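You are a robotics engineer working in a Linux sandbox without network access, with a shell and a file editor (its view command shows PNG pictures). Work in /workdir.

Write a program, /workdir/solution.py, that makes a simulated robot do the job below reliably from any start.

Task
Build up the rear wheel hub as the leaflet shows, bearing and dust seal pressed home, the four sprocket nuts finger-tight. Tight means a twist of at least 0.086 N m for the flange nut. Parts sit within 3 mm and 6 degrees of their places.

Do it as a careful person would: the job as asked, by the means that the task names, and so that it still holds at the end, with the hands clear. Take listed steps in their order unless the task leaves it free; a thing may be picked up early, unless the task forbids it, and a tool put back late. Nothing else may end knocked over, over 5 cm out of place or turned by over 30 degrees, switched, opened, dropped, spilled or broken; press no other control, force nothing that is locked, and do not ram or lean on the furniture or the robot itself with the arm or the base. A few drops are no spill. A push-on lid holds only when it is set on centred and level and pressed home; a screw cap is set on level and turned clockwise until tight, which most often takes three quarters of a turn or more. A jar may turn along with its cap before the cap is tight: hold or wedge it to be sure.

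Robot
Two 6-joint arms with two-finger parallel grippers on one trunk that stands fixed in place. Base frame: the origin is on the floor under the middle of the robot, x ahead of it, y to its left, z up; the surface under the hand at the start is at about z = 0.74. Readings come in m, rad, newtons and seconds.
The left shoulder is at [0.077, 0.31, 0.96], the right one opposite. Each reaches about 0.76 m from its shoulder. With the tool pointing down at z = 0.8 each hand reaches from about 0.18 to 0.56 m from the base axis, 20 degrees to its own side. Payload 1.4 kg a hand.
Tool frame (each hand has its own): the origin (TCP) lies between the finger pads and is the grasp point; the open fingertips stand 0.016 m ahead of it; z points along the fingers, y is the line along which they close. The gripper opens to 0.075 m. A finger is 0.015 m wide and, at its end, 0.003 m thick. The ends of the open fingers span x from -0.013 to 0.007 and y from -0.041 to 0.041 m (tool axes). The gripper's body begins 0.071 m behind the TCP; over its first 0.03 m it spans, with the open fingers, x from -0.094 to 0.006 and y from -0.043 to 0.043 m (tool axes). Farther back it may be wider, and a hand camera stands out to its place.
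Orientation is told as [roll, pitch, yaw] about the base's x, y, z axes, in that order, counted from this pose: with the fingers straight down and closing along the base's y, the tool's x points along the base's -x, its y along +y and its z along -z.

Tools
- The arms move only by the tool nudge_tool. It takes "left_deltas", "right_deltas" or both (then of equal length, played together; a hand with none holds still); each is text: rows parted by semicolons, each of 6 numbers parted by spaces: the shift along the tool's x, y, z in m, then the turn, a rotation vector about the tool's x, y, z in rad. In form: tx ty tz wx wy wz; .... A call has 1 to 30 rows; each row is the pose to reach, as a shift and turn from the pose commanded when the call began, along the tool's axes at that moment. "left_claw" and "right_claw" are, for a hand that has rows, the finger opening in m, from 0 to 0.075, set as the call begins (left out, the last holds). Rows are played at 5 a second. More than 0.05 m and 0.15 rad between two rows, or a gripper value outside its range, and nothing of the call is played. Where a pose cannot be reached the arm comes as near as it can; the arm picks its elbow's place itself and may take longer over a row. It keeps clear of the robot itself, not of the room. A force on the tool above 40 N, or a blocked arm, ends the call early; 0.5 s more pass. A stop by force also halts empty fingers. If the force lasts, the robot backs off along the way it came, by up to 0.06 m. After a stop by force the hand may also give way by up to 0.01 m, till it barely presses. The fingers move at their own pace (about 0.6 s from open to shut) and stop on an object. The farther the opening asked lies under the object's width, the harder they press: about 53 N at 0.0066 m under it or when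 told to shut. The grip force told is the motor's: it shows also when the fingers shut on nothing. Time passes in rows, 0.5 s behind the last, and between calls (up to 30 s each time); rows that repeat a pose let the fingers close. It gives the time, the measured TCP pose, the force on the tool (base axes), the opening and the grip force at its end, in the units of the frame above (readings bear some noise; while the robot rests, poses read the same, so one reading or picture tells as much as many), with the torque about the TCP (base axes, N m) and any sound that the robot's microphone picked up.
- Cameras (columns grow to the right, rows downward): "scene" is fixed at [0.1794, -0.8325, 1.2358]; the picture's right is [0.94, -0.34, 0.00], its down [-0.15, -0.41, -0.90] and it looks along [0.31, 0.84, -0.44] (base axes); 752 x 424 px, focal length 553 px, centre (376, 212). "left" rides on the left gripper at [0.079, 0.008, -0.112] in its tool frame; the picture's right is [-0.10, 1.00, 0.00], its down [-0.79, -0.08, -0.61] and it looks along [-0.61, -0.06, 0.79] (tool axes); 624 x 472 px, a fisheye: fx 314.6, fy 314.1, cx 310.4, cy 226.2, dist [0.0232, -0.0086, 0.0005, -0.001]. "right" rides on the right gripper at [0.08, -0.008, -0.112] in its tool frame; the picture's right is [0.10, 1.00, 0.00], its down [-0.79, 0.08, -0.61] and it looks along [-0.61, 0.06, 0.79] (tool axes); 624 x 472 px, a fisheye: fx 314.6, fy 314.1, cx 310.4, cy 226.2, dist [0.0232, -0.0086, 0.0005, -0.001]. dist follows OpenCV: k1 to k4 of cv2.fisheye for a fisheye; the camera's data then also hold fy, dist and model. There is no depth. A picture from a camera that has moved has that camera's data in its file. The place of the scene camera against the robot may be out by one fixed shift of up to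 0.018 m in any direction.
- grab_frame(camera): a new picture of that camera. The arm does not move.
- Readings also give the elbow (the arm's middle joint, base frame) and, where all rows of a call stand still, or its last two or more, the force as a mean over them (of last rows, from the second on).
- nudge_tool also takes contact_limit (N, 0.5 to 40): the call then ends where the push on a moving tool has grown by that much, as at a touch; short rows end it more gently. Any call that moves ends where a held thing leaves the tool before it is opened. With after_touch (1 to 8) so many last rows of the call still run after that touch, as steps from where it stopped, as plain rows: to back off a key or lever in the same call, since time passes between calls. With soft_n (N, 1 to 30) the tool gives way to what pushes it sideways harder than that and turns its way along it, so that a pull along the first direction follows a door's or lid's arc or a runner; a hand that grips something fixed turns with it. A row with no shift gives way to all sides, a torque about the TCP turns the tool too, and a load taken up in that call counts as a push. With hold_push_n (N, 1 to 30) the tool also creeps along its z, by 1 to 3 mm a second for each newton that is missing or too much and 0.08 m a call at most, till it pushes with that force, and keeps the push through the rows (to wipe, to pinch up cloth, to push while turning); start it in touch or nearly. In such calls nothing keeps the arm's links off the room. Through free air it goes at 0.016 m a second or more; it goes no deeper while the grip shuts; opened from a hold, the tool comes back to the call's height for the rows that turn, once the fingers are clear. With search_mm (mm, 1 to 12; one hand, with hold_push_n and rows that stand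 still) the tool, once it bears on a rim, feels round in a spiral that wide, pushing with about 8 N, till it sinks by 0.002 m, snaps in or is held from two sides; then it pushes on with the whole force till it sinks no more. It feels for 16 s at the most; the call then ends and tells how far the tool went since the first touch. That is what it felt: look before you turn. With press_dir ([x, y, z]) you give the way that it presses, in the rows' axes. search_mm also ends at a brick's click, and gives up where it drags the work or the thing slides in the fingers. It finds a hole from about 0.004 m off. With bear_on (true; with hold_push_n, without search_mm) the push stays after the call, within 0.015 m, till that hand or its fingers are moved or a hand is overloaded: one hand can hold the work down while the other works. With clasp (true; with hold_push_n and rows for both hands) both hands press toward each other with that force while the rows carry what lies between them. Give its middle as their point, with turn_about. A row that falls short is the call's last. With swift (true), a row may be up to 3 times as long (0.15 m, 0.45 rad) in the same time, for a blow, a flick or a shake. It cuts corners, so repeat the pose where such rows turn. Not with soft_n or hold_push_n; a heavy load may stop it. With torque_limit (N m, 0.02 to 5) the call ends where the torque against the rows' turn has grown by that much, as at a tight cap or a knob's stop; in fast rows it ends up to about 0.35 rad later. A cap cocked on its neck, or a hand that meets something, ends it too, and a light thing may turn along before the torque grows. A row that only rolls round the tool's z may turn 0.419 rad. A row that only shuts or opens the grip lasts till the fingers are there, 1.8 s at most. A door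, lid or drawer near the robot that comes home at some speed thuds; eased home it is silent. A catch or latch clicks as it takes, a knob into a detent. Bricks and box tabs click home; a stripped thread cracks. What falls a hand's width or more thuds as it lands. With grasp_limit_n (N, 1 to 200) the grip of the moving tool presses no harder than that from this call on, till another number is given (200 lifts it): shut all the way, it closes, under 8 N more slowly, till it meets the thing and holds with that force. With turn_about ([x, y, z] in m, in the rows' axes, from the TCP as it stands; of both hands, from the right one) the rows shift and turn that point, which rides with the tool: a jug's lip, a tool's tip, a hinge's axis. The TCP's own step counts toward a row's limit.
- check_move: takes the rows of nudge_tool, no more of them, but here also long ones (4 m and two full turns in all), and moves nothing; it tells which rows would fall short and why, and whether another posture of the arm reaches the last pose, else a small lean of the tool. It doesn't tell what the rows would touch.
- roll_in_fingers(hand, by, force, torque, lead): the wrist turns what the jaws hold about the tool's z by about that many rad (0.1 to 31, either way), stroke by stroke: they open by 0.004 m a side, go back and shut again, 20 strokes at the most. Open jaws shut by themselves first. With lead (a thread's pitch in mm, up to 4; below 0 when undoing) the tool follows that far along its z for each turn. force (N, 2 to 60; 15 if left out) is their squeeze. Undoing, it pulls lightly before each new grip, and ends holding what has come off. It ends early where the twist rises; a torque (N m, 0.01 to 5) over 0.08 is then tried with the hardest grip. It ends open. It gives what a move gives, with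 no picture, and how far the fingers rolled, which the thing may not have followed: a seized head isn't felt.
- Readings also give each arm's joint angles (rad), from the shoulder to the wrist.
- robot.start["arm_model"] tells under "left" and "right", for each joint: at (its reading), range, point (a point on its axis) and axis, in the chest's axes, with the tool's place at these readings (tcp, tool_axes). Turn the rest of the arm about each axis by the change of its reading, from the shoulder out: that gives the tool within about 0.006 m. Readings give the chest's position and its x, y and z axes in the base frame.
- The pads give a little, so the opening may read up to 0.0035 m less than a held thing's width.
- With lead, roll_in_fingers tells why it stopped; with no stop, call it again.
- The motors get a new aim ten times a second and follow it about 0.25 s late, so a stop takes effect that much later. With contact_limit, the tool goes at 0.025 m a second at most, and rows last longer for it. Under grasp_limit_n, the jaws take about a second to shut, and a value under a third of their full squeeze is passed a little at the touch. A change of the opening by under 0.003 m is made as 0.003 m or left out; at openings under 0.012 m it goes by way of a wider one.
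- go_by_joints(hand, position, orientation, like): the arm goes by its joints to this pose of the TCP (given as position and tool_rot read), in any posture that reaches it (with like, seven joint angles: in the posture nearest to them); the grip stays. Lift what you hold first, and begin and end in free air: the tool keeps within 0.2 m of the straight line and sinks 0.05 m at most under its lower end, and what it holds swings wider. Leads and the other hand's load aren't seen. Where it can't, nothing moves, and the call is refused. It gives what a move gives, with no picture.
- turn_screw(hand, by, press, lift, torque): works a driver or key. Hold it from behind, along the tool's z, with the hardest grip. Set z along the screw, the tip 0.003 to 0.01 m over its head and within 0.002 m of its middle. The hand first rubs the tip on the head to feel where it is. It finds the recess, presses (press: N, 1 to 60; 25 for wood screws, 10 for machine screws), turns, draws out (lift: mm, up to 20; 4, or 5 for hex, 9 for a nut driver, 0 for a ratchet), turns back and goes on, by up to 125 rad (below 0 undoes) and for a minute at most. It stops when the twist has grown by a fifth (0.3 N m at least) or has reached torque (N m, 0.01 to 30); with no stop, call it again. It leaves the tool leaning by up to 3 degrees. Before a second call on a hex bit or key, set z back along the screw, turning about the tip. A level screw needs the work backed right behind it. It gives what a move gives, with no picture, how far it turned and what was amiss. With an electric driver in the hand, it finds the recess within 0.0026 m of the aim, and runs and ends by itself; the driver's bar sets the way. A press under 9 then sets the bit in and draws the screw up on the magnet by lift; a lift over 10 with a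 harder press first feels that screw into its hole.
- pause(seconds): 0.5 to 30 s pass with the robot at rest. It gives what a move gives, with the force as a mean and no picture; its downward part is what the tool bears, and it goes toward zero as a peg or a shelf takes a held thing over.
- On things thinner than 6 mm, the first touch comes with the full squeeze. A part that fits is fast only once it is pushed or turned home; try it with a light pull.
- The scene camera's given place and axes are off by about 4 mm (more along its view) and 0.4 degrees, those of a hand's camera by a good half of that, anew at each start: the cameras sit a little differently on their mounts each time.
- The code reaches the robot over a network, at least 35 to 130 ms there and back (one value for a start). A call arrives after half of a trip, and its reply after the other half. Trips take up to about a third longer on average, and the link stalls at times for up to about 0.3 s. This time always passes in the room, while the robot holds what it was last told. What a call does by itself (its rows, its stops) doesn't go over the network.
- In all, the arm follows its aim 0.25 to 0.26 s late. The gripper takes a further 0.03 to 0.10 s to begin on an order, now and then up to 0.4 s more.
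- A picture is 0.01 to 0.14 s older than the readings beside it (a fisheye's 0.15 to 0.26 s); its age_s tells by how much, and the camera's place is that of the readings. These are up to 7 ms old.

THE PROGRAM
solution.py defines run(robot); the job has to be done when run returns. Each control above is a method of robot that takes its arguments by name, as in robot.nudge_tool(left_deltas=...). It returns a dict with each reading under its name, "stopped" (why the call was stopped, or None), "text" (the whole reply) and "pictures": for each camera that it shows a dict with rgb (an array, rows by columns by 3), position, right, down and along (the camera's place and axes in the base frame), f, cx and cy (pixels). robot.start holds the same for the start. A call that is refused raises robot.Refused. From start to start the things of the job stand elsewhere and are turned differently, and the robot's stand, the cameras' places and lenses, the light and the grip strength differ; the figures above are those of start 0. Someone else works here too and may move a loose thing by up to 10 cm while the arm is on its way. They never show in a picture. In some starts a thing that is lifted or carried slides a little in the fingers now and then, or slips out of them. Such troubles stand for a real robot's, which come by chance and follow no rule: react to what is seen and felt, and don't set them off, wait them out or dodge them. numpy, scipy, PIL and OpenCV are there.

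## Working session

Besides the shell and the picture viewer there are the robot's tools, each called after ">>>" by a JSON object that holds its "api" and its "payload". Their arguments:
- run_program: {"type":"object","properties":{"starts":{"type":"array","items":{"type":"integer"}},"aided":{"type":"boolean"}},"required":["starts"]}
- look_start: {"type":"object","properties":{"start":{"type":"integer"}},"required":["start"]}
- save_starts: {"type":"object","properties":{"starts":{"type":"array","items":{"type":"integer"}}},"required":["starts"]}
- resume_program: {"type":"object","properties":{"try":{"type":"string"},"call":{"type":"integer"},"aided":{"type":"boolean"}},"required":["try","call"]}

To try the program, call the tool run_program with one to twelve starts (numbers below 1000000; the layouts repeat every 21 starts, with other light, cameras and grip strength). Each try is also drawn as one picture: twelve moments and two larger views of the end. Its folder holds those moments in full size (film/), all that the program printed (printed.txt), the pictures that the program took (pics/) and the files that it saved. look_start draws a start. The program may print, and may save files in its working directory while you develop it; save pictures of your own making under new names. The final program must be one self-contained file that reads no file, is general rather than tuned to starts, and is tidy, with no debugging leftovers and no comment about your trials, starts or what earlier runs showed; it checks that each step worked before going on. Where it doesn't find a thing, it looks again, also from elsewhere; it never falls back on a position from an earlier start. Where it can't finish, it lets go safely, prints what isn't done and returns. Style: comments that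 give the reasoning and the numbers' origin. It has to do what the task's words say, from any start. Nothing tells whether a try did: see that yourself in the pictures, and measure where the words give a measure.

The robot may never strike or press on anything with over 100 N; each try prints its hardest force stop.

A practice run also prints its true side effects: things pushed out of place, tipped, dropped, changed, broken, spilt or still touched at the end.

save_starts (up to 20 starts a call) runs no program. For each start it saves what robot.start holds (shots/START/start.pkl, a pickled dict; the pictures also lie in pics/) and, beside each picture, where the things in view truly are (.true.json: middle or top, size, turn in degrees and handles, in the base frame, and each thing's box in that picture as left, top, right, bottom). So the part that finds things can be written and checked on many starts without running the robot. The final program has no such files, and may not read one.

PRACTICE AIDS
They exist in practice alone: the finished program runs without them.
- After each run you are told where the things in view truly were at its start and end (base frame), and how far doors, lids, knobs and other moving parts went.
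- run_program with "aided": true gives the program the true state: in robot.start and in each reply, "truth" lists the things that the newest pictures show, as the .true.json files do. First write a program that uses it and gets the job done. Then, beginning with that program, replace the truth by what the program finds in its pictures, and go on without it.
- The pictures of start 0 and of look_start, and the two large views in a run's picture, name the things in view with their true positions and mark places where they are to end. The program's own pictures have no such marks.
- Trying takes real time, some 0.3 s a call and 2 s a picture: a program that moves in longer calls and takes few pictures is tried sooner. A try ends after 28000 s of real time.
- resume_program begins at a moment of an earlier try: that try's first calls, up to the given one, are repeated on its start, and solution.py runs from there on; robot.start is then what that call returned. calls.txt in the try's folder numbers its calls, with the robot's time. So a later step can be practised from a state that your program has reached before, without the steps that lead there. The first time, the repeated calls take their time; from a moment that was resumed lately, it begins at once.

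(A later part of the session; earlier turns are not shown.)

```bash
cd /workdir; for s in 145 154 162; do echo == $s; tail -25 runs/062_start$s/log.txt | cut -c1-190; done
```

```text
== 145
    while left and job.persevere(left[0][1]):
                   ~~~~~~~~~~~~~^^^^^^^^^^^^
  File "solution.py", line 2158, in persevere
    step()
    ~~~~^^
  File "solution.py", line 2029, in fit_tube
    self.seat(TUBES, [np.eye(4)])
    ~~~~~~~~~^^^^^^^^^^^^^^^^^^^^
  File "solution.py", line 1996, in seat
    self.put_in(*self.fetch(kind, places, self.hands, kind.leans[:4 if kind is SEALS else 6]))
                 ~~~~~~~~~~^^^^^^^^^^^^^^^^^^^^^^^^^^^^^^^^^^^^^^^^^^^^^^^^^^^^^^^^^^^^^^^^^^
  File "solution.py", line 1857, in fetch
    self.set_aside(min(loose, key=lambda part: length(part.pose[:2, 3] - self.site)), onward)
    ~~~~~~~~~~~~~~^^^^^^^^^^^^^^^^^^^^^^^^^^^^^^^^^^^^^^^^^^^^^^^^^^^^^^^^^^^^^^^^^^^^^^^^^^^
  File "solution.py", line 1761, in set_aside
    elif hand.range(lane[0]) > 0.62 and self.use(hand).rake(part):
                                        ~~~~~~~~~~~~~~~~~~~^^^^^^
  File "solution.py", line 1413, in rake
    edge = points[abs(points[:, 1]) < 7 * MM, 0].max() + 4 * MM
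           ~~~~~~~~~~~~~~~~~~~~~~~~~~~~~~~~~~~~~~~~~^^
    return umr_maximum(a, axis, None, out, keepdims, initial, where)
ValueError: zero-size array to reduction operation maximum which has no identity

#185 t423 >> Not done: distance tube t=423
== 154
    while left and job.persevere(left[0][1]):
                   ~~~~~~~~~~~~~^^^^^^^^^^^^
  File "solution.py", line 2158, in persevere
    step()
    ~~~~^^
  File "solution.py", line 2177, in <lambda>
    ("collar", lambda: self.seat(COLLARS, centre)), ("bearing fast at the end", self.secure_bearing)])
                       ~~~~~~~~~^^^^^^^^^^^^^^^^^
  File "solution.py", line 1996, in seat
    self.put_in(*self.fetch(kind, places, self.hands, kind.leans[:4 if kind is SEALS else 6]))
                 ~~~~~~~~~~^^^^^^^^^^^^^^^^^^^^^^^^^^^^^^^^^^^^^^^^^^^^^^^^^^^^^^^^^^^^^^^^^^
  File "solution.py", line 1857, in fetch
    self.set_aside(min(loose, key=lambda part: length(part.pose[:2, 3] - self.site)), onward)
    ~~~~~~~~~~~~~~^^^^^^^^^^^^^^^^^^^^^^^^^^^^^^^^^^^^^^^^^^^^^^^^^^^^^^^^^^^^^^^^^^^^^^^^^^^
  File "solution.py", line 1761, in set_aside
    elif hand.range(lane[0]) > 0.62 and self.use(hand).rake(part):
                                        ~~~~~~~~~~~~~~~~~~~^^^^^^
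  File "solution.py", line 1413, in rake
    edge = points[abs(points[:, 1]) < 7 * MM, 0].max() + 4 * MM
           ~~~~~~~~~~~~~~~~~~~~~~~~~~~~~~~~~~~~~~~~~^^
    return umr_maximum(a, axis, None, out, keepdims, initial, where)
ValueError: zero-size array to reduction operation maximum which has no identity

#432 t762 >> Not done: collar t=762
== 162
    while left and job.persevere(left[0][1]):
                   ~~~~~~~~~~~~~^^^^^^^^^^^^
  File "solution.py", line 2158, in persevere
    step()
    ~~~~^^
  File "solution.py", line 2177, in <lambda>
    ("collar", lambda: self.seat(COLLARS, centre)), ("bearing fast at the end", self.secure_bearing)])
                       ~~~~~~~~~^^^^^^^^^^^^^^^^^
  File "solution.py", line 1996, in seat
    self.put_in(*self.fetch(kind, places, self.hands, kind.leans[:4 if kind is SEALS else 6]))
                 ~~~~~~~~~~^^^^^^^^^^^^^^^^^^^^^^^^^^^^^^^^^^^^^^^^^^^^^^^^^^^^^^^^^^^^^^^^^^
  File "solution.py", line 1857, in fetch
    self.set_aside(min(loose, key=lambda part: length(part.pose[:2, 3] - self.site)), onward)
    ~~~~~~~~~~~~~~^^^^^^^^^^^^^^^^^^^^^^^^^^^^^^^^^^^^^^^^^^^^^^^^^^^^^^^^^^^^^^^^^^^^^^^^^^^
  File "solution.py", line 1761, in set_aside
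    elif hand.range(lane[0]) > 0.62 and self.use(hand).rake(part):
                                        ~~~~~~~~~~~~~~~~~~~^^^^^^
  File "solution.py", line 1413, in rake
    edge = points[abs(points[:, 1]) < 7 * MM, 0].max() + 4 * MM
           ~~~~~~~~~~~~~~~~~~~~~~~~~~~~~~~~~~~~~~~~~^^
    return umr_maximum(a, axis, None, out, keepdims, initial, where)
ValueError: zero-size array to reduction operation maximum which has no identity

#524 t929 >> Not done: collar t=929
```

```bash
cd /workdir; for s in 145 154 162; do echo == $s; grep -n -v '^ *\(File\|~\|while\|step\|self\|elif\|edge\|return\|(\"\)' runs/062_start$s/log.txt | grep -i 'aloft\|>>\|find\|ferry\|flip\|DROP\|rake' | tail -22 | cut -c1-200; done; cat src/b_shapes.py
```

```text
== 145
88:#127 t279 find tube [0.7  0.52] ['tube']
114:#130 t288 find tube [ 0.7 -0.6] ['tube']
139:#133 t296 find tube [0.4  0.52] ['tube']
158:#137 t304 find tube [ 0.55 -0.6 ] ['tube']
172:#139 t309 find tube [ 0.4 -0.6] ['tube']
188:#143 t318 find tube [0.55 0.36] ['tube']
205:#147 t327 find tube [ 0.7  -0.44] ['tube']
206:#151 t337 ALOFT tube False [('[406.0 23.0 795.0]', 0)] base [373.4 -22.0 741.0]
207:#151 t337 >> Setback: no tube lies on the bench
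224:#154 t346 find tube [0.55 0.52] ['tube']
250:#156 t349 find tube [0.7  0.52] ['tube']
279:#159 t359 find tube [ 0.7 -0.6] ['tube']
302:#162 t368 find tube [0.4  0.52] ['tube']
321:#166 t376 find tube [ 0.55 -0.6 ] ['tube']
335:#168 t382 find tube [ 0.4 -0.6] ['tube']
355:#172 t391 find tube [0.55 0.36] ['tube']
373:#176 t400 find tube [ 0.7  -0.44] ['tube']
374:#180 t411 ALOFT tube False [('[406.0 23.0 795.0]', 0)] base [373.4 -22.0 741.0]
375:#180 t411 >> Setback: no tube lies on the bench
390:#183 t419 find tube [0.55 0.52] ['tube']
396:#185 t423 find tube [0.7  0.52] []
423:#185 t423 >> Not done: distance tube t=423
== 154
85:#231 t435 find nut [ 0.4  -0.28] ['nut']
102:#277 t495 >> Done: nut 1
104:#278 t496 ferry seal left lean 0.70 cost 1.45 [630.0 -10.2] -> [360.0 -220.0]
113:#321 t576 DROP seal r 56
114:#322 t578 >> Setback: the seal slipped out of the fingers
115:#327 t583 find seal [ 0.349 -0.088] ['seal', 'nut']
116:#331 t590 aloft seal 0 s 0.57 [0.7  0.77] [350.2 -89.0 822.2] tilt 18 TRUE ('[8.8 1.0 -9.2]', 17, 'h24')
117:#331 t590 ALOFT seal True [('[359.0 -88.0 825.0]', 17)] base [367.1 -33.0 786.5]
118:#331 t590 ferry seal right lean 0.00 cost 0.13 [350.2 -89.0] -> [360.0 -200.0]
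137:#395 t682 >> Done: dust seal
143:#412 t715 DROP collar r 41
144:#413 t716 >> Setback: the collar slipped out of the fingers
157:#418 t723 find collar [0.354 0.005] ['collar', 'nut']
171:#422 t731 aloft collar 1 s 0.46 [0.36 0.27] [309.7 -19.6 817.7] tilt 0 TRUE ('[21.3 22.6 -1.7]', 180, 'h22')
174:#422 t731 aloft collar 1 s 0.46 [0.4 0. ] [357.0 -64.8 817.7] tilt 0 TRUE ('[-26.0 67.8 -1.7]', 180, 'h22')
177:#422 t731 aloft collar 1 s 0.44 [0.32 0.4 ] [306.2 -52.5 817.7] tilt 0 TRUE ('[24.8 55.5 -1.7]', 180, 'h22')
178:#422 t731 ALOFT collar False [('[331.0 3.0 827.0]', 180)] base [366.8 -33.2 786.7]
193:#424 t738 find collar [0.354 0.005] ['collar', 'nut']
207:#426 t741 find collar [0.4  0.04] ['collar', 'nut']
227:#429 t751 find collar [ 0.4  -0.12] ['collar', 'nut']
249:#432 t762 find collar [0.55 0.04] ['nut']
276:#432 t762 >> Not done: collar t=762
== 162
155:#405 t717 find seal [0.7  0.04] ['seal']
156:#412 t732 aloft seal 0 s 0.53 [0.69 0.73] [370.7 -2.3 824.9] tilt 21 TRUE ('[1.3 3.3 -11.9]', 21, 'h27')
157:#412 t732 ALOFT seal True [('[372.0 1.0 826.0]', 21)] base [371.0 -24.6 786.6]
158:#412 t732 >> Setback: no seal lies on the bench
159:#413 t734 ferry seal left lean 0.00 cost 0.24 [370.7 -2.3] -> [440.0 240.0]
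185:#487 t847 >> Done: dust seal
193:#506 t878 DROP collar r 30
194:#507 t879 >> Setback: the collar slipped out of the fingers
214:#510 t884 find collar [0.378 0.005] ['collar']
231:#514 t892 aloft collar 1 s 0.77 [0.64 0.53] [380.2 27.1 818.4] tilt 0 TRUE ('[1.8 3.9 -6.4]', 90, 'h31')
233:#514 t892 aloft collar 1 s 0.62 [0.65 0.53] [380.2 27.1 818.4] tilt 0 TRUE ('[1.8 3.9 -6.4]', 90, 'h31')
236:#514 t892 aloft collar 1 s 0.58 [0.35 0.37] [375.8 -77.6 816.7] tilt 0 TRUE ('[6.2 108.6 -4.7]', 90, 'h31')
239:#514 t892 aloft collar 1 s 0.54 [0.26 0.41] [323.2 -45.3 816.4] tilt 0 TRUE ('[58.8 76.3 -4.4]', 90, 'h31')
242:#514 t892 aloft collar 1 s 0.54 [0.31 0.36] [317.8 -27.7 816.7] tilt 0 TRUE ('[64.2 58.7 -4.7]', 90, 'h31')
245:#514 t892 aloft collar 1 s 0.51 [0.36 0.24] [311.1 -4.4 817.7] tilt 0 TRUE ('[70.9 35.4 -5.7]', 90, 'h31')
248:#514 t892 aloft collar 1 s 0.48 [0.37 0.25] [311.1 -4.4 817.7] tilt 0 TRUE ('[70.9 35.4 -5.7]', 90, 'h31')
249:#514 t892 ALOFT collar False [('[382.0 31.0 827.0]', 90)] base [370.6 -24.5 786.9]
267:#516 t904 find collar [0.378 0.005] ['collar']
289:#518 t907 find collar [0.4  0.04] ['collar']
317:#521 t918 find collar [ 0.4  -0.12] ['collar']
320:#524 t929 find collar [0.55 0.04] []
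347:#524 t929 >> Not done: collar t=929

# ---------------------------------------------------------------- shapes
# Dimensions are in millimetres, measured on the parts; z counts from a part's foot.

def arc(radius, z, start=0.0, end=2 * np.pi, at=(0, 0)):
    """Points about 2 mm apart on a level arc, each with the step to the next one."""
    count = max(int(abs(end - start) * max(radius / 2, 3.5)), 2)
    angle = start + (end - start) * (np.arange(count) + 0.5) / count
    cos, sin, pace = np.cos(angle), np.sin(angle), radius * (end - start) / count
    return np.c_[at[0] + radius * cos, at[1] + radius * sin, np.full(count, z), -sin * pace, cos * pace, 0 * cos]


def line(start, end):
    start, run = np.array(start, float), np.subtract(end, start)
    count = max(int(length(run) / 1.5), 2)
    return np.c_[start + run * (np.arange(count)[:, None] + 0.5) / count, np.tile(run / count, (count, 1))]


def mirrored(*edges):
    edges = np.vstack(edges)
    return np.vstack([edges, edges * [1, -1, 1, 1, -1, 1]])


def repeated(times, *edges):
    edges = np.vstack(edges).reshape(-1, 3)
    return np.vstack([apply(turn(z=2 * np.pi * k / times), edges).reshape(-1, 6) for k in range(times)])


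def within(value, low, high):
    # The margin keeps an edge from being hidden by the faces that meet in it.
    return (value > low + 0.25) & (value < high - 0.25)


def rings(x, y, z, *sections):
    """Whether points lie in any of the rings (inner radius, outer radius, bottom, top)."""
    radius = np.hypot(x, y)
    return np.any([within(radius, a, b) & within(z, c, d) for a, b, c, d in sections], axis=0)


def folded(x, y):
    """Maps a shape with the symmetry of a square onto its first eighth."""
    return np.maximum(abs(x), abs(y)), np.minimum(abs(x), abs(y))


class Shape:
    """Sharp edges, upright cylinders (x, y, radius, bottom, top) and a test for `inside`, all at the pose `lie`."""

    def __init__(self, edges, solid, barrels=(), lie=np.eye(4)):
        self.sharp, self.solid, self.barrels, self.lie = np.vstack(edges), solid, barrels, lie
        self.points = apply(lie, self.sharp[:, :3] * MM)
        self.radius, self.height = length(self.points[:, :2]).max(), self.points[:, 2].max()

    def set_on_bench(self, rotation):
        """The rotation, with the shift that centres the turned shape and has it touch the bench."""
        points = apply(rotation, self.points)
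        low, high = points.min(axis=0), points.max(axis=0)
        return shift(*-(low + high)[:2] / 2, -low[2]) @ rotation

    def contains(self, points):
        return self.solid(*np.moveaxis(apply(inverse(self.lie), points) / MM, -1, 0))

    def outline(self, eye):
        """The sharp edges and, as seen from `eye`, the flanks of the cylinders."""
        edges = [self.sharp]
        for x, y, radius, low, high in self.barrels:
            toward = apply(inverse(self.lie), eye)[:2] / MM - (x, y)
            half = np.arccos(min(radius / length(toward), 1))
            for angle in heading(toward) + np.array([-half, half]):
                foot = x + radius * np.cos(angle), y + radius * np.sin(angle)
                edges.append(line((*foot, low), (*foot, high)))
        edges = np.vstack(edges) * MM
        return np.c_[apply(self.lie, edges[:, :3]), edges[:, 3:] @ self.lie[:3, :3].T]


def fingers(opening):
    """Both fingers in the tool's frame: wedges with a straight front and a slanting back."""
    half = opening / MM / 2
    corners = [(6, half + 2.9, 16), (6, half + 7.64, -10.7), (6, half + 15.2, -29)]
    edges = mirrored(line(*corners[:2]), line(*corners[1:]), line((-6.45, half, 16), (-37.3, half + 1.33, -19)),
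                     line((4, half, 16), (-5.5, half, 16)), line((6, half + 0.5, 16), (6, half + 2, 16)))
    return Shape([edges], lambda x, y, z: np.zeros(x.shape, bool))


def hand(opening):
    """The fingers and the rail above them, a little oversize, as something that hides other things."""
    def solid(x, y, z):
        rise, out = 16 - z, abs(y) - opening / MM / 2
        thick = np.maximum(3.9 + 0.18 * rise, -2.4 + 0.42 * rise)
        finger = (rise > -0.7) & (x < 6.8) & (x > -7.5 - 0.95 * rise) & (out > -0.7) & (out < thick)
        return finger | ((rise > 74) & (x < 7) & (abs(y) < 65))
    return Shape([line((0, 0, -60), (0, 0, 16))], solid)


def hub_solid(x, y, z):
    rib = (folded(x, y)[1] < 2.35) & rings(x, y, z, (19, 60, 0, 59.1))
    return rib | rings(x, y, z, (56.3, 60.5, 0, 62), (10, 60, 0, 37.8), (57, 72, 46.5, 50.3), (57, 72, 4, 8),
                       (18.9, 24, 0, 61.5), (10, 24, 0, 49.7))


HUB = Shape([arc(72, 50.3), arc(72, 46.5), arc(60.5, 62), arc(56.3, 62), arc(56.3, 37.8),
             arc(24, 61.5), arc(18.9, 61.5), arc(18.9, 49.7), arc(10, 49.7),
             repeated(4, mirrored(line((27, 2.6, 59.1), (54, 2.6, 59.1))))], hub_solid)

STUD = 45 / np.sqrt(2)
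STUDS = [(STUD, STUD), (-STUD, STUD), (-STUD, -STUD), (STUD, -STUD)]


def carrier_solid(x, y, z):
    stud = rings(abs(x) - STUD, abs(y) - STUD, z, (-1, 4, 19, 40))
    return stud | rings(x, y, z, (5.9, 58, 18, 23.8), (20.1, 25.8, 19, 36.6), (5.9, 25, 19, 29.1))


CARRIER = Shape([arc(57.9, 23.8), arc(57.9, 18), arc(25.8, 36.6), arc(20.1, 36.6), arc(20.1, 29.1), arc(5.9, 29.1),
                 repeated(4, arc(2.9, 41, at=STUDS[0]))], carrier_solid, [(*at, 3.95, 24.5, 39.5) for at in STUDS])


def sprocket_solid(x, y, z):
    x, y = folded(x, y)
    return rings(x, y, z, (26.4, 71, 0, 6)) & (np.hypot(x - 50, y) > 9.1) & (np.hypot(x - STUD, y - STUD) > 4.6)


SPROCKET = Shape([edge for z in (0, 6) for edge in (
    arc(26.4, z), repeated(4, arc(4.4, z, at=STUDS[0]), arc(8.9, z, at=(50, 0))))], sprocket_solid)

# The carrier with the sprocket on it, whose holes show the turn when nuts hide the studs.
CROWN = Shape([CARRIER.sharp, arc(26.4, 30.3), repeated(4, arc(8.9, 30.3, at=(50, 0)))],
              lambda x, y, z: carrier_solid(x, y, z) | sprocket_solid(x, y, z - 24.3), CARRIER.barrels)
# What is left to be seen of it once nuts and seal are on.
UNIT = Shape([arc(25.8, 36.6), arc(20.1, 36.6), arc(5.9, 29.1),
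              repeated(4, arc(8.9, 30.3, at=(50, 0)), arc(4.1, 42.3, at=STUDS[0]))], CROWN.solid)

POCKET = 37.5                    # from the hub's axis to the middle of a damper in its pocket


def damper_shape(scale=1.0):
    """Two lobes on a thin bridge, curved about the axis of the hub that they fit; x runs through the slot."""
    inner, outer, slot, end, top = 24.7, 55.3, 4.55, 2.85, 22
    span = {r: (np.arcsin(slot / r), np.pi / 4 - np.arcsin(end / r)) for r in (inner, outer)}
    corner = lambda r, k, z: (r * np.cos(span[r][k]), r * np.sin(span[r][k]), z)
    edges = [line(corner(inner, 0, top), corner(outer, 0, top))]
    for z in (0, top):
        edges += [arc(inner, z, *span[inner]), arc(outer, z, *span[outer]), line(corner(inner, 1, z), corner(outer, 1, z))]
    edges += [line(corner(r, k, 3), corner(r, k, top)) for r in span for k in (0, 1)]

    def solid(x, y, z):
        x = x + POCKET
        return rings(x, y, z, (inner, outer, 0, top)) & ((x - abs(y)) / np.sqrt(2) > end + 0.3) & ((abs(y) > slot + 0.3) | (z < 2))
    middle = np.array([0, 0, top / 2, 0, 0, 0])
    return Shape([(mirrored(*edges) - [POCKET, 0, 0, 0, 0, 0] - middle) * scale + middle],
                 lambda x, y, z: solid(x / scale, y / scale, (z - top / 2) / scale + top / 2))


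def bush(inner, outer, top, *marks):
    """A plain ring; `marks` are the radii of further circles on its top."""
    return Shape([arc(r, z) for r in (inner, outer) for z in (0, top)] + [arc(r, top) for r in marks],
                 lambda x, y, z: rings(x, y, z, (inner, outer, 0, top)), [(0, 0, outer, 0, top)])


def nut_solid(x, y, z):
    flat = np.hypot(x, y) * np.cos(wrapped(np.arctan2(y, x), np.pi / 3))
    return ((flat < 6.25) & rings(x, y, z, (4.1, 9, 0, 12))) | rings(x, y, z, (4.1, 8.6, 0, 1.2))


DAMPER = damper_shape()
TUBE = bush(5.85, 9.45, 33.6)
BEARING = bush(5.85, 18.3, 12, 8.95, 15.25)
SEAL = bush(11.8, 19.6, 6.5)
COLLAR = bush(5.95, 11.2, 22)
NUT = Shape([arc(4.1, 12), arc(4.1, 0), arc(8.6, 0.5),
             repeated(6, line((6.5, -3, 12), (6.5, 3, 12)), line((6.5, 3.75, 3), (6.5, 3.75, 11)))], nut_solid)
grep: warning: stray \ before "
grep: warning: stray \ before "
grep: warning: stray \ before "
```

```bash
cd /workdir; cat dev/log.py; cat dev/aloft.py; cat dev/drop.py
```

```text
# ---- development logger (never part of the final program)
import pickle, os, traceback, io
np.set_printoptions(precision=3,suppress=True,linewidth=200)
DEV=dict(n=0,t=0,truth=[],pic=0,step=0,job=None)
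def W(*a):
    with open('log.txt','a') as f: print('#%d t%.0f'%(DEV['n'],DEV['t']),*a,file=f)
def tilt_of(pose): return np.arccos(np.clip(pose[2,2],-1,1))
def mm(v): return '['+' '.join('%.1f'%x for x in np.ravel(v)*1e3)+']'
def six(v): return '['+' '.join('%.1f'%x for x in v*([1e3]*3+[57.3]*3))+']'
def extra(r): return ' | '.join(l for l in r['text'].split('\n') if not l.startswith(('time','left_','right_','chest','stops so far')) and 'joints allow' not in l and l)
class Spy:
    def __init__(s,robot): s.robot=robot; s.start=robot.start; s.Refused=robot.Refused
    def __getattr__(s,k):
        def f(**a):
            try: r=getattr(s.robot,k)(**a)
            except s.Refused as e: W('REFUSED',k,e); raise
            DEV['n']+=1; DEV['t']=r.get('time',DEV['t'])
            if k=='grab_frame': DEV['truth']=r.get('truth') or []
            elif extra(r) and 'go_by' not in k: W('  said:',extra(r)[:200])
            return r
        return f
def draw(view,items,name=None,half=None,size=400):
    pts=[]
    for shape,pose,*o in items:
        e=view.seen_edges(shape,pose,o[0] if o else ())
        if len(e)==0: continue
        _,px,n,_=view.trace(e,pose); m,c=view.nearest_edges(px,n,2); pts.append(np.c_[px,(abs(m)<.6)&(c>.5)])
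    pts=np.vstack(pts) if pts else np.array([[312,230,0.]])
    c=(pts[:,:2].max(0)+pts[:,:2].min(0))/2; hw=half or max(45,np.ptp(pts[:,:2],axis=0).max()/2+15); sc=size/2/hw
    M=np.array([[sc,0,size/2-c[0]*sc],[0,sc,size/2-c[1]*sc]]); im=cv2.warpAffine(view.rgb[...,::-1].copy(),M,(size,size),flags=cv2.INTER_CUBIC)
    for u in pts: cv2.circle(im,tuple(int(v) for v in (u[:2]@M[:,:2].T+M[:,2])*16),14,(0,255,0) if u[2] else (0,0,255),-1,cv2.LINE_AA,4)
    if name:
        os.makedirs('d',exist_ok=True); cv2.putText(im,name,(3,14),0,.5,(0,255,255),1); cv2.imwrite('d/'+name+'.jpg',im,[1,88])
    return im
class Pk(pickle.Pickler):
    def persistent_id(s,o):
        if isinstance(o,Spy): return 'robot'
        if isinstance(o,(Kind,Shape)):
            for k,v in globals().items():
                if v is o: return k
            for K in KINDS:
                for i,P in enumerate(K.postures):
                    if o is P or o is P.shape: return 'KINDS[%d].postures[%d]'%(KINDS.index(K),i)+('' if o is P else '.shape')
        if isinstance(o,type) and o.__name__=='Refused': return 'refused'
        if isinstance(o,type) and globals().get(o.__name__) is o and o.__name__ in('Job','Hand','Bench','Part','View','Fit','Arm','Calibration'): return o.__name__
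def dump(name,o):
    with open(name,'wb') as f: Pk(f).dump(o)
def load(name,robot=None):
    class U(pickle.Unpickler):
        def persistent_load(s,k): return robot if k=='robot' else getattr(robot,'Refused',None) if k=='refused' else eval(k)
    return U(open(name,'rb')).load()
def keep(tag,view,**o):
    os.makedirs('k',exist_ok=True); v=View.__new__(View); v.__dict__={k:x for k,x in view.__dict__.items() if k not in('image','grain','colours','past_hand','arm')}
    dump('k/%04d_%s.pkl'%(DEV['n'],tag),dict(view=v,truth=DEV['truth'],**o))
TN=dict(sprocket='chain')
def true_of(kind,near):
    L=[t for t in DEV['truth'] if TN.get(kind.name,kind.name) in t['name'] and not(kind.name=='sprocket' and 'carrier' in t['name'])]
    if L:
        t=min(L,key=lambda t:length(np.array(t['centre'][:2])-near[:2])); return np.array([*t['centre'][:2],t['foot_top_z'][0]]),t
    return None,None
def true_rel(part_kind,pose):
    J=DEV['job']; b,_=true_of(J.base.kind,J.base.pose[:3,3])
    if b is None: return ''
    p,t=true_of(part_kind,pose[:3,3]+b-J.base.pose[:3,3])
    return '' if p is None else 'TRUE-est %s h%.0f'%(mm((p-b)-(pose[:3,3]-J.base.pose[:3,3])),1e3*np.ptp(t['foot_top_z']))
def LOG(tag,*a):
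    J=DEV['job']; name='%04d_%s'%(DEV['n'],tag)
    if tag in('ferry','drag','fetch','flip'):
        p=a[0]; W(tag,p.part.kind.name,p.hand.side,'lean %.2f cost %.2f'%(np.arccos(min(1,-p.grasp[2,2])),p.cost),mm(p.part.pose[:2,3]),'->',mm(p.goal[:2,3]))
    elif tag=='gauge':
        rel,held,view,hand=a; base=DEV['basefit']; W(tag,six(rel),'m %.2f %.2f'%(held.match,base.match),'w%.1f'%(hand.opening()*1e3),true_rel(hand.part.kind,held.pose))
        draw(view,[(hand.part.shape,held.pose,J.bench.around(J.base.pose)),(J.base.shape,J.base.pose,J.bench.around(J.base.pose,J.base)+[(hand.part.shape,held.pose)])],name); keep(tag,view,held=hand.part,fit=held,parts=J.bench.parts,base=J.base)
    elif tag=='height':
        part,h,fit,view=a; W(tag,part.kind.name,'%.1f tilt %.1f m %.2f'%(h*1e3,tilt_of(inverse(J.base.pose)@fit.pose)/DEG,fit.match),true_rel(part.kind,fit.pose))
        draw(view,[(part.shape,fit.pose,J.bench.around(part.pose,part))],name); keep(tag,view,part=part,parts=J.bench.parts,base=J.base)
    elif tag=='identify':
        views,kinds,guess,fits,ev=a
        if len(kinds)>1 and guess[2,3]<TABLE+.002 and max(f.match for f in fits.ravel())>.45:
            p,t=true_of(kinds[0],guess[:3,3]); W(tag,kinds[0].name,mm(guess[:2,3]),'->',np.argmax(ev),np.round(ev),[round(float(max(f.match for f in e)),2) for e in fits],'TRUE',t and (mm(p-guess[:3,3]),t.get('tilt'),'h%.0f'%(1e3*np.ptp(t['foot_top_z']))))
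            best=fits[np.argmax(ev)]; v=J.bench.best_views(views,kinds[0],guess)[0]; draw(v,[(kinds[np.argmax(ev)].shape,best[0].pose)],name+'%d'%(guess[1,3]*1e3)); keep(tag+'%d'%(guess[1,3]*1e3),v,guess=guess,sort=kinds[0],parts=J.bench.parts)
    elif tag=='aloft':
        part,score,ms,views=a; p,t=true_of(part.kind,part.pose[:3,3])
        W(tag,part.kind.name,part.kind.sort.postures.index(part.kind),'s %.2f'%score,np.round(ms,2),mm(part.pose[:3,3]),'tilt %.0f'%(tilt_of(part.pose)/DEG),'TRUE',t and (mm(p-part.pose[:3,3]),t.get('tilt'),'h%.0f'%(1e3*np.ptp(t['foot_top_z']))))
        draw(views[-1],[(part.shape,part.pose,J.bench.around(part.pose,part))],name+'%02d'%(100*score))
    elif tag=='patch':
        if J.bench.dropped and a[2]>.35: W(tag,a[0],mm(a[1]),'s %.2f m %.2f'%a[2:])
    elif tag=='base':
        view,fit,others,held=a; d=offset(J.base.pose,fit.pose); DEV['basefit']=fit; _,T=true_of(J.base.kind,fit.pose[:3,3]); ye=wrapped(yaw_of(fit.pose)-T['yaw']*DEG,np.pi/2)/DEG if T else 0; abs(ye)>2.5 and W('  YAW ERROR %.1f'%ye)
        if fit.match<.5 or (not held and (length(d[:3])>.004 or abs(d[5])>.02)): W('  base m %.2f'%fit.match,six(d)); draw(view,[(J.base.shape,fit.pose,others)],name); keep(tag,view,parts=J.bench.parts,base=J.base,others=others)
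    elif tag=='sight':
        part,view,m,old=a; (m<.6 or length(offset(old,part.pose)[:3])>.0025) and W(tag,part.kind.name,'m %.2f moved'%m,six(offset(old,part.pose)),'z %.1f'%(1e3*(part.pose[2,3]-TABLE))); draw(view,[(part.shape,part.pose)],name)
    elif tag=='grip':
        hand,view,fit,grasp=a; W(tag,'w%.1f m %.2f'%(hand.opening()*1e3,fit.match),'off',six(offset(np.eye(4),grasp@hand.grip))); draw(view,[(hand.part.shape,fit.pose)],name)
    elif tag=='arrive':
        h,P=a
        with open('arrive.txt','a') as f: _print(DEV['n'],int(h.side=='left'),h.part.kind.weight if h.part else 0,h.arrivals,*np.r_[P[:3,3],offset(h.pose(),P),h.trim].round(5),file=f)
    elif tag=='held':
        hand,view,fit,guess=a
        if length(offset(guess,fit.pose)[:3])>.001 or fit.match<.55: W('  held m %.2f slid'%fit.match,six(offset(guess,fit.pose))); draw(view,[(hand.part.shape,fit.pose)],name)
    elif tag in('circle','press','stroke','miss'): W(tag,*[six(x) if isinstance(x,np.ndarray) else '%.4g'%x if isinstance(x,float) else x for x in a])
    else: W(tag,*['%.4g'%x if isinstance(x,float) else x for x in a])
def upgrade(job):
    class F: start=pickle.load(open('/workdir/shots/0/start.pkl','rb')); Refused=Exception
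    fresh=Job(F)
    for o,f in [(job,fresh),(job.bench,fresh.bench),*zip(job.hands,fresh.hands)]:
        for k,v in f.__dict__.items(): o.__dict__.setdefault(k,v)
    for p in job.bench.parts: p.__dict__.setdefault('jammed',False)
_print=print
def print(*a,**k):
    if not k: W('>>',*a)
    if k or not str(a[0]).startswith('Done'): _print(*[str(x)[:110] for x in a] if not k else a,**k)
def run(robot):
    R=Spy(robot); cfg=CFG
    if cfg.get('pre'): exec(open('/workdir/dev/'+cfg['pre']).read(),globals())
    if cfg.get('resume'):
        S=load(cfg['resume'],R); job=S['job']; DEV.update(n=S['n'],step=S['step']); job.refusal=R.Refused; upgrade(job); exec(cfg.get('fix',''))
    else: job=Job(R)
    DEV['job']=job; left=[s for s in job.steps()[DEV['step']:cfg.get('until')] if s[0] not in cfg.get('skip',())]
    try:
        while left and job.persevere(left[0][1]):
            print('Done:',left.pop(0)[0]); DEV['step']+=1
            r=job.hands[0].readings; r.pop('pictures',None); dump('ck%02d.pkl'%DEV['step'],dict(job=job,n=DEV['n'],step=DEV['step'])); W('CHECKPOINT',DEV['step'])
        job.persevere(job.withdraw)
    except Exception: _print(traceback.format_exc()[-700:]); W(traceback.format_exc())
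    print('Not done: '+left[0][0] if left else 'ALL DONE','t=%.0f'%DEV['t'])
_run=run
def run(robot):
    cfg=CFG
    if not cfg.get('exp'): return _run(robot)
    R=Spy(robot)
    if cfg.get('resume'): S=load(cfg['resume'],R); job=S['job']; DEV.update(n=S['n'],step=S['step']); job.refusal=R.Refused; upgrade(job)
    else: job=Job(R)
    DEV['job']=job; g=dict(globals(),job=job,R=R); exec(open('/workdir/dev/'+cfg['exp']).read(),g)
exec(open('/workdir/dev/off.py').read())
def LOG(tag,*a):
    if tag=='aloft':
        part,score,ms,views=a; OUT.append('%d s%.2f %s %s t%.0f'%(part.kind.sort.postures.index(part.kind),score,np.round(ms,2),mm(part.pose[:3,3]),tilt_of(part.pose)/DEG))
for a in sys.argv[1:]:
    run,n,*ks=a.split(':'); os_=[kload('/workdir/runs/%s/k/%04d_aloft%d.pkl'%(run,int(n),i)) for i in (0,1)]
    for K in [eval(k) for k in ks] or [os_[0]['sort']]:
        b=kload('/workdir/runs/%s/k/%04d_aloft0.pkl'%(run,int(n)))['bench']; OUT=[]; t=time.time(); p=b.search_aloft([o['view'] for o in os_],K,os_[0].get('place',np.array([.38,-.04])),.64)
        print(a.split(':')[:2],K.name,bool(p),'%.0fs'%(time.time()-t),len(OUT),OUT[-1:] if p else sorted(OUT,key=lambda s:s.split('[')[1])[-2:])
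# practice: let parts fall over the assembly, to exercise the recovery
_s=int(os.getcwd().split('start')[-1]); _rng=np.random.default_rng(_s)
if _s%2: _todo=[TUBES,BEARINGS,None,DAMPERS,CARRIERS][(_s//2)%2:]; CFG['skip']=('damper 3','damper 4'); CFG['until']=9
else: _todo=[SPROCKETS,NUTS,SEALS,COLLARS]; CFG['skip']=('distance tube','bearing','damper 1','damper 2','damper 3','damper 4','nut 2','nut 3','nut 4','bearing still fast','bearing fast at the end')
_put=Job.put_in
def put_in(s,hand,place):
    K=hand.part.kind
    if K in _todo and not (K is DAMPERS and not any(p.fitted for p in s.bench.all(K))):
        _todo.remove(K); r=_rng.uniform(.02,.06+(K.radius if K.radius>.05 else 0)*.7); a=heading(hand.pose()[:3,3]-s.base.pose[:3,3])+_rng.uniform(-.3,.3)
        goal=s.base.pose@place; goal[:3,3]=s.base.pose[:3,3]+(r*np.cos(a),r*np.sin(a),(SEATS[K].rim+HOVER)*MM)
        hand.travel(hand.climb(hand.within_reach(goal@inverse(hand.grip)),s.bench.skyline()+.02)[-1]); W('DROP',K.name,'r %.0f'%(r*1e3))
        hand.move([hand.aim]*4,min(hand.width+.012,.075))
    return _put(s,hand,place)
Job.put_in=put_in
def _nut(s,stud):
    hand=s.nearest_hand(s.base.pose[:2,3]); Job._twist=Job.twist
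    Job.twist=staticmethod(lambda hand,swept:(_ for _ in ()).throw(KeyError()))
    try: _fit_nut(s,stud)
    except KeyError: s.pending=None; hand.rise()
_fit_nut=Job.fit_nut; Job.fit_nut=_nut
_sa=Bench.search_aloft
def search_aloft(s,views,kind,place,least):
    for i,v in enumerate(views): keep('aloft'+str(i),v,bench=s,sort=kind,place=place)
    r=_sa(s,views,kind,place,least); W('ALOFT',kind.name,bool(r),[(mm(t['centre']),t.get('tilt')) for t in DEV['truth'] if TN.get(kind.name,kind.name) in t['name'] and t['centre'][2]>.76],'base',mm(DEV['job'].base.pose[:3,3])); return r
Bench.search_aloft=search_aloft
_lf=Job.look_for
Job.look_for=lambda s,kind,count,last=None,looks=30:_lf(s,kind,count,last,min(looks,8))
_pe=Job.persevere
import inspect
TRIES=5
```

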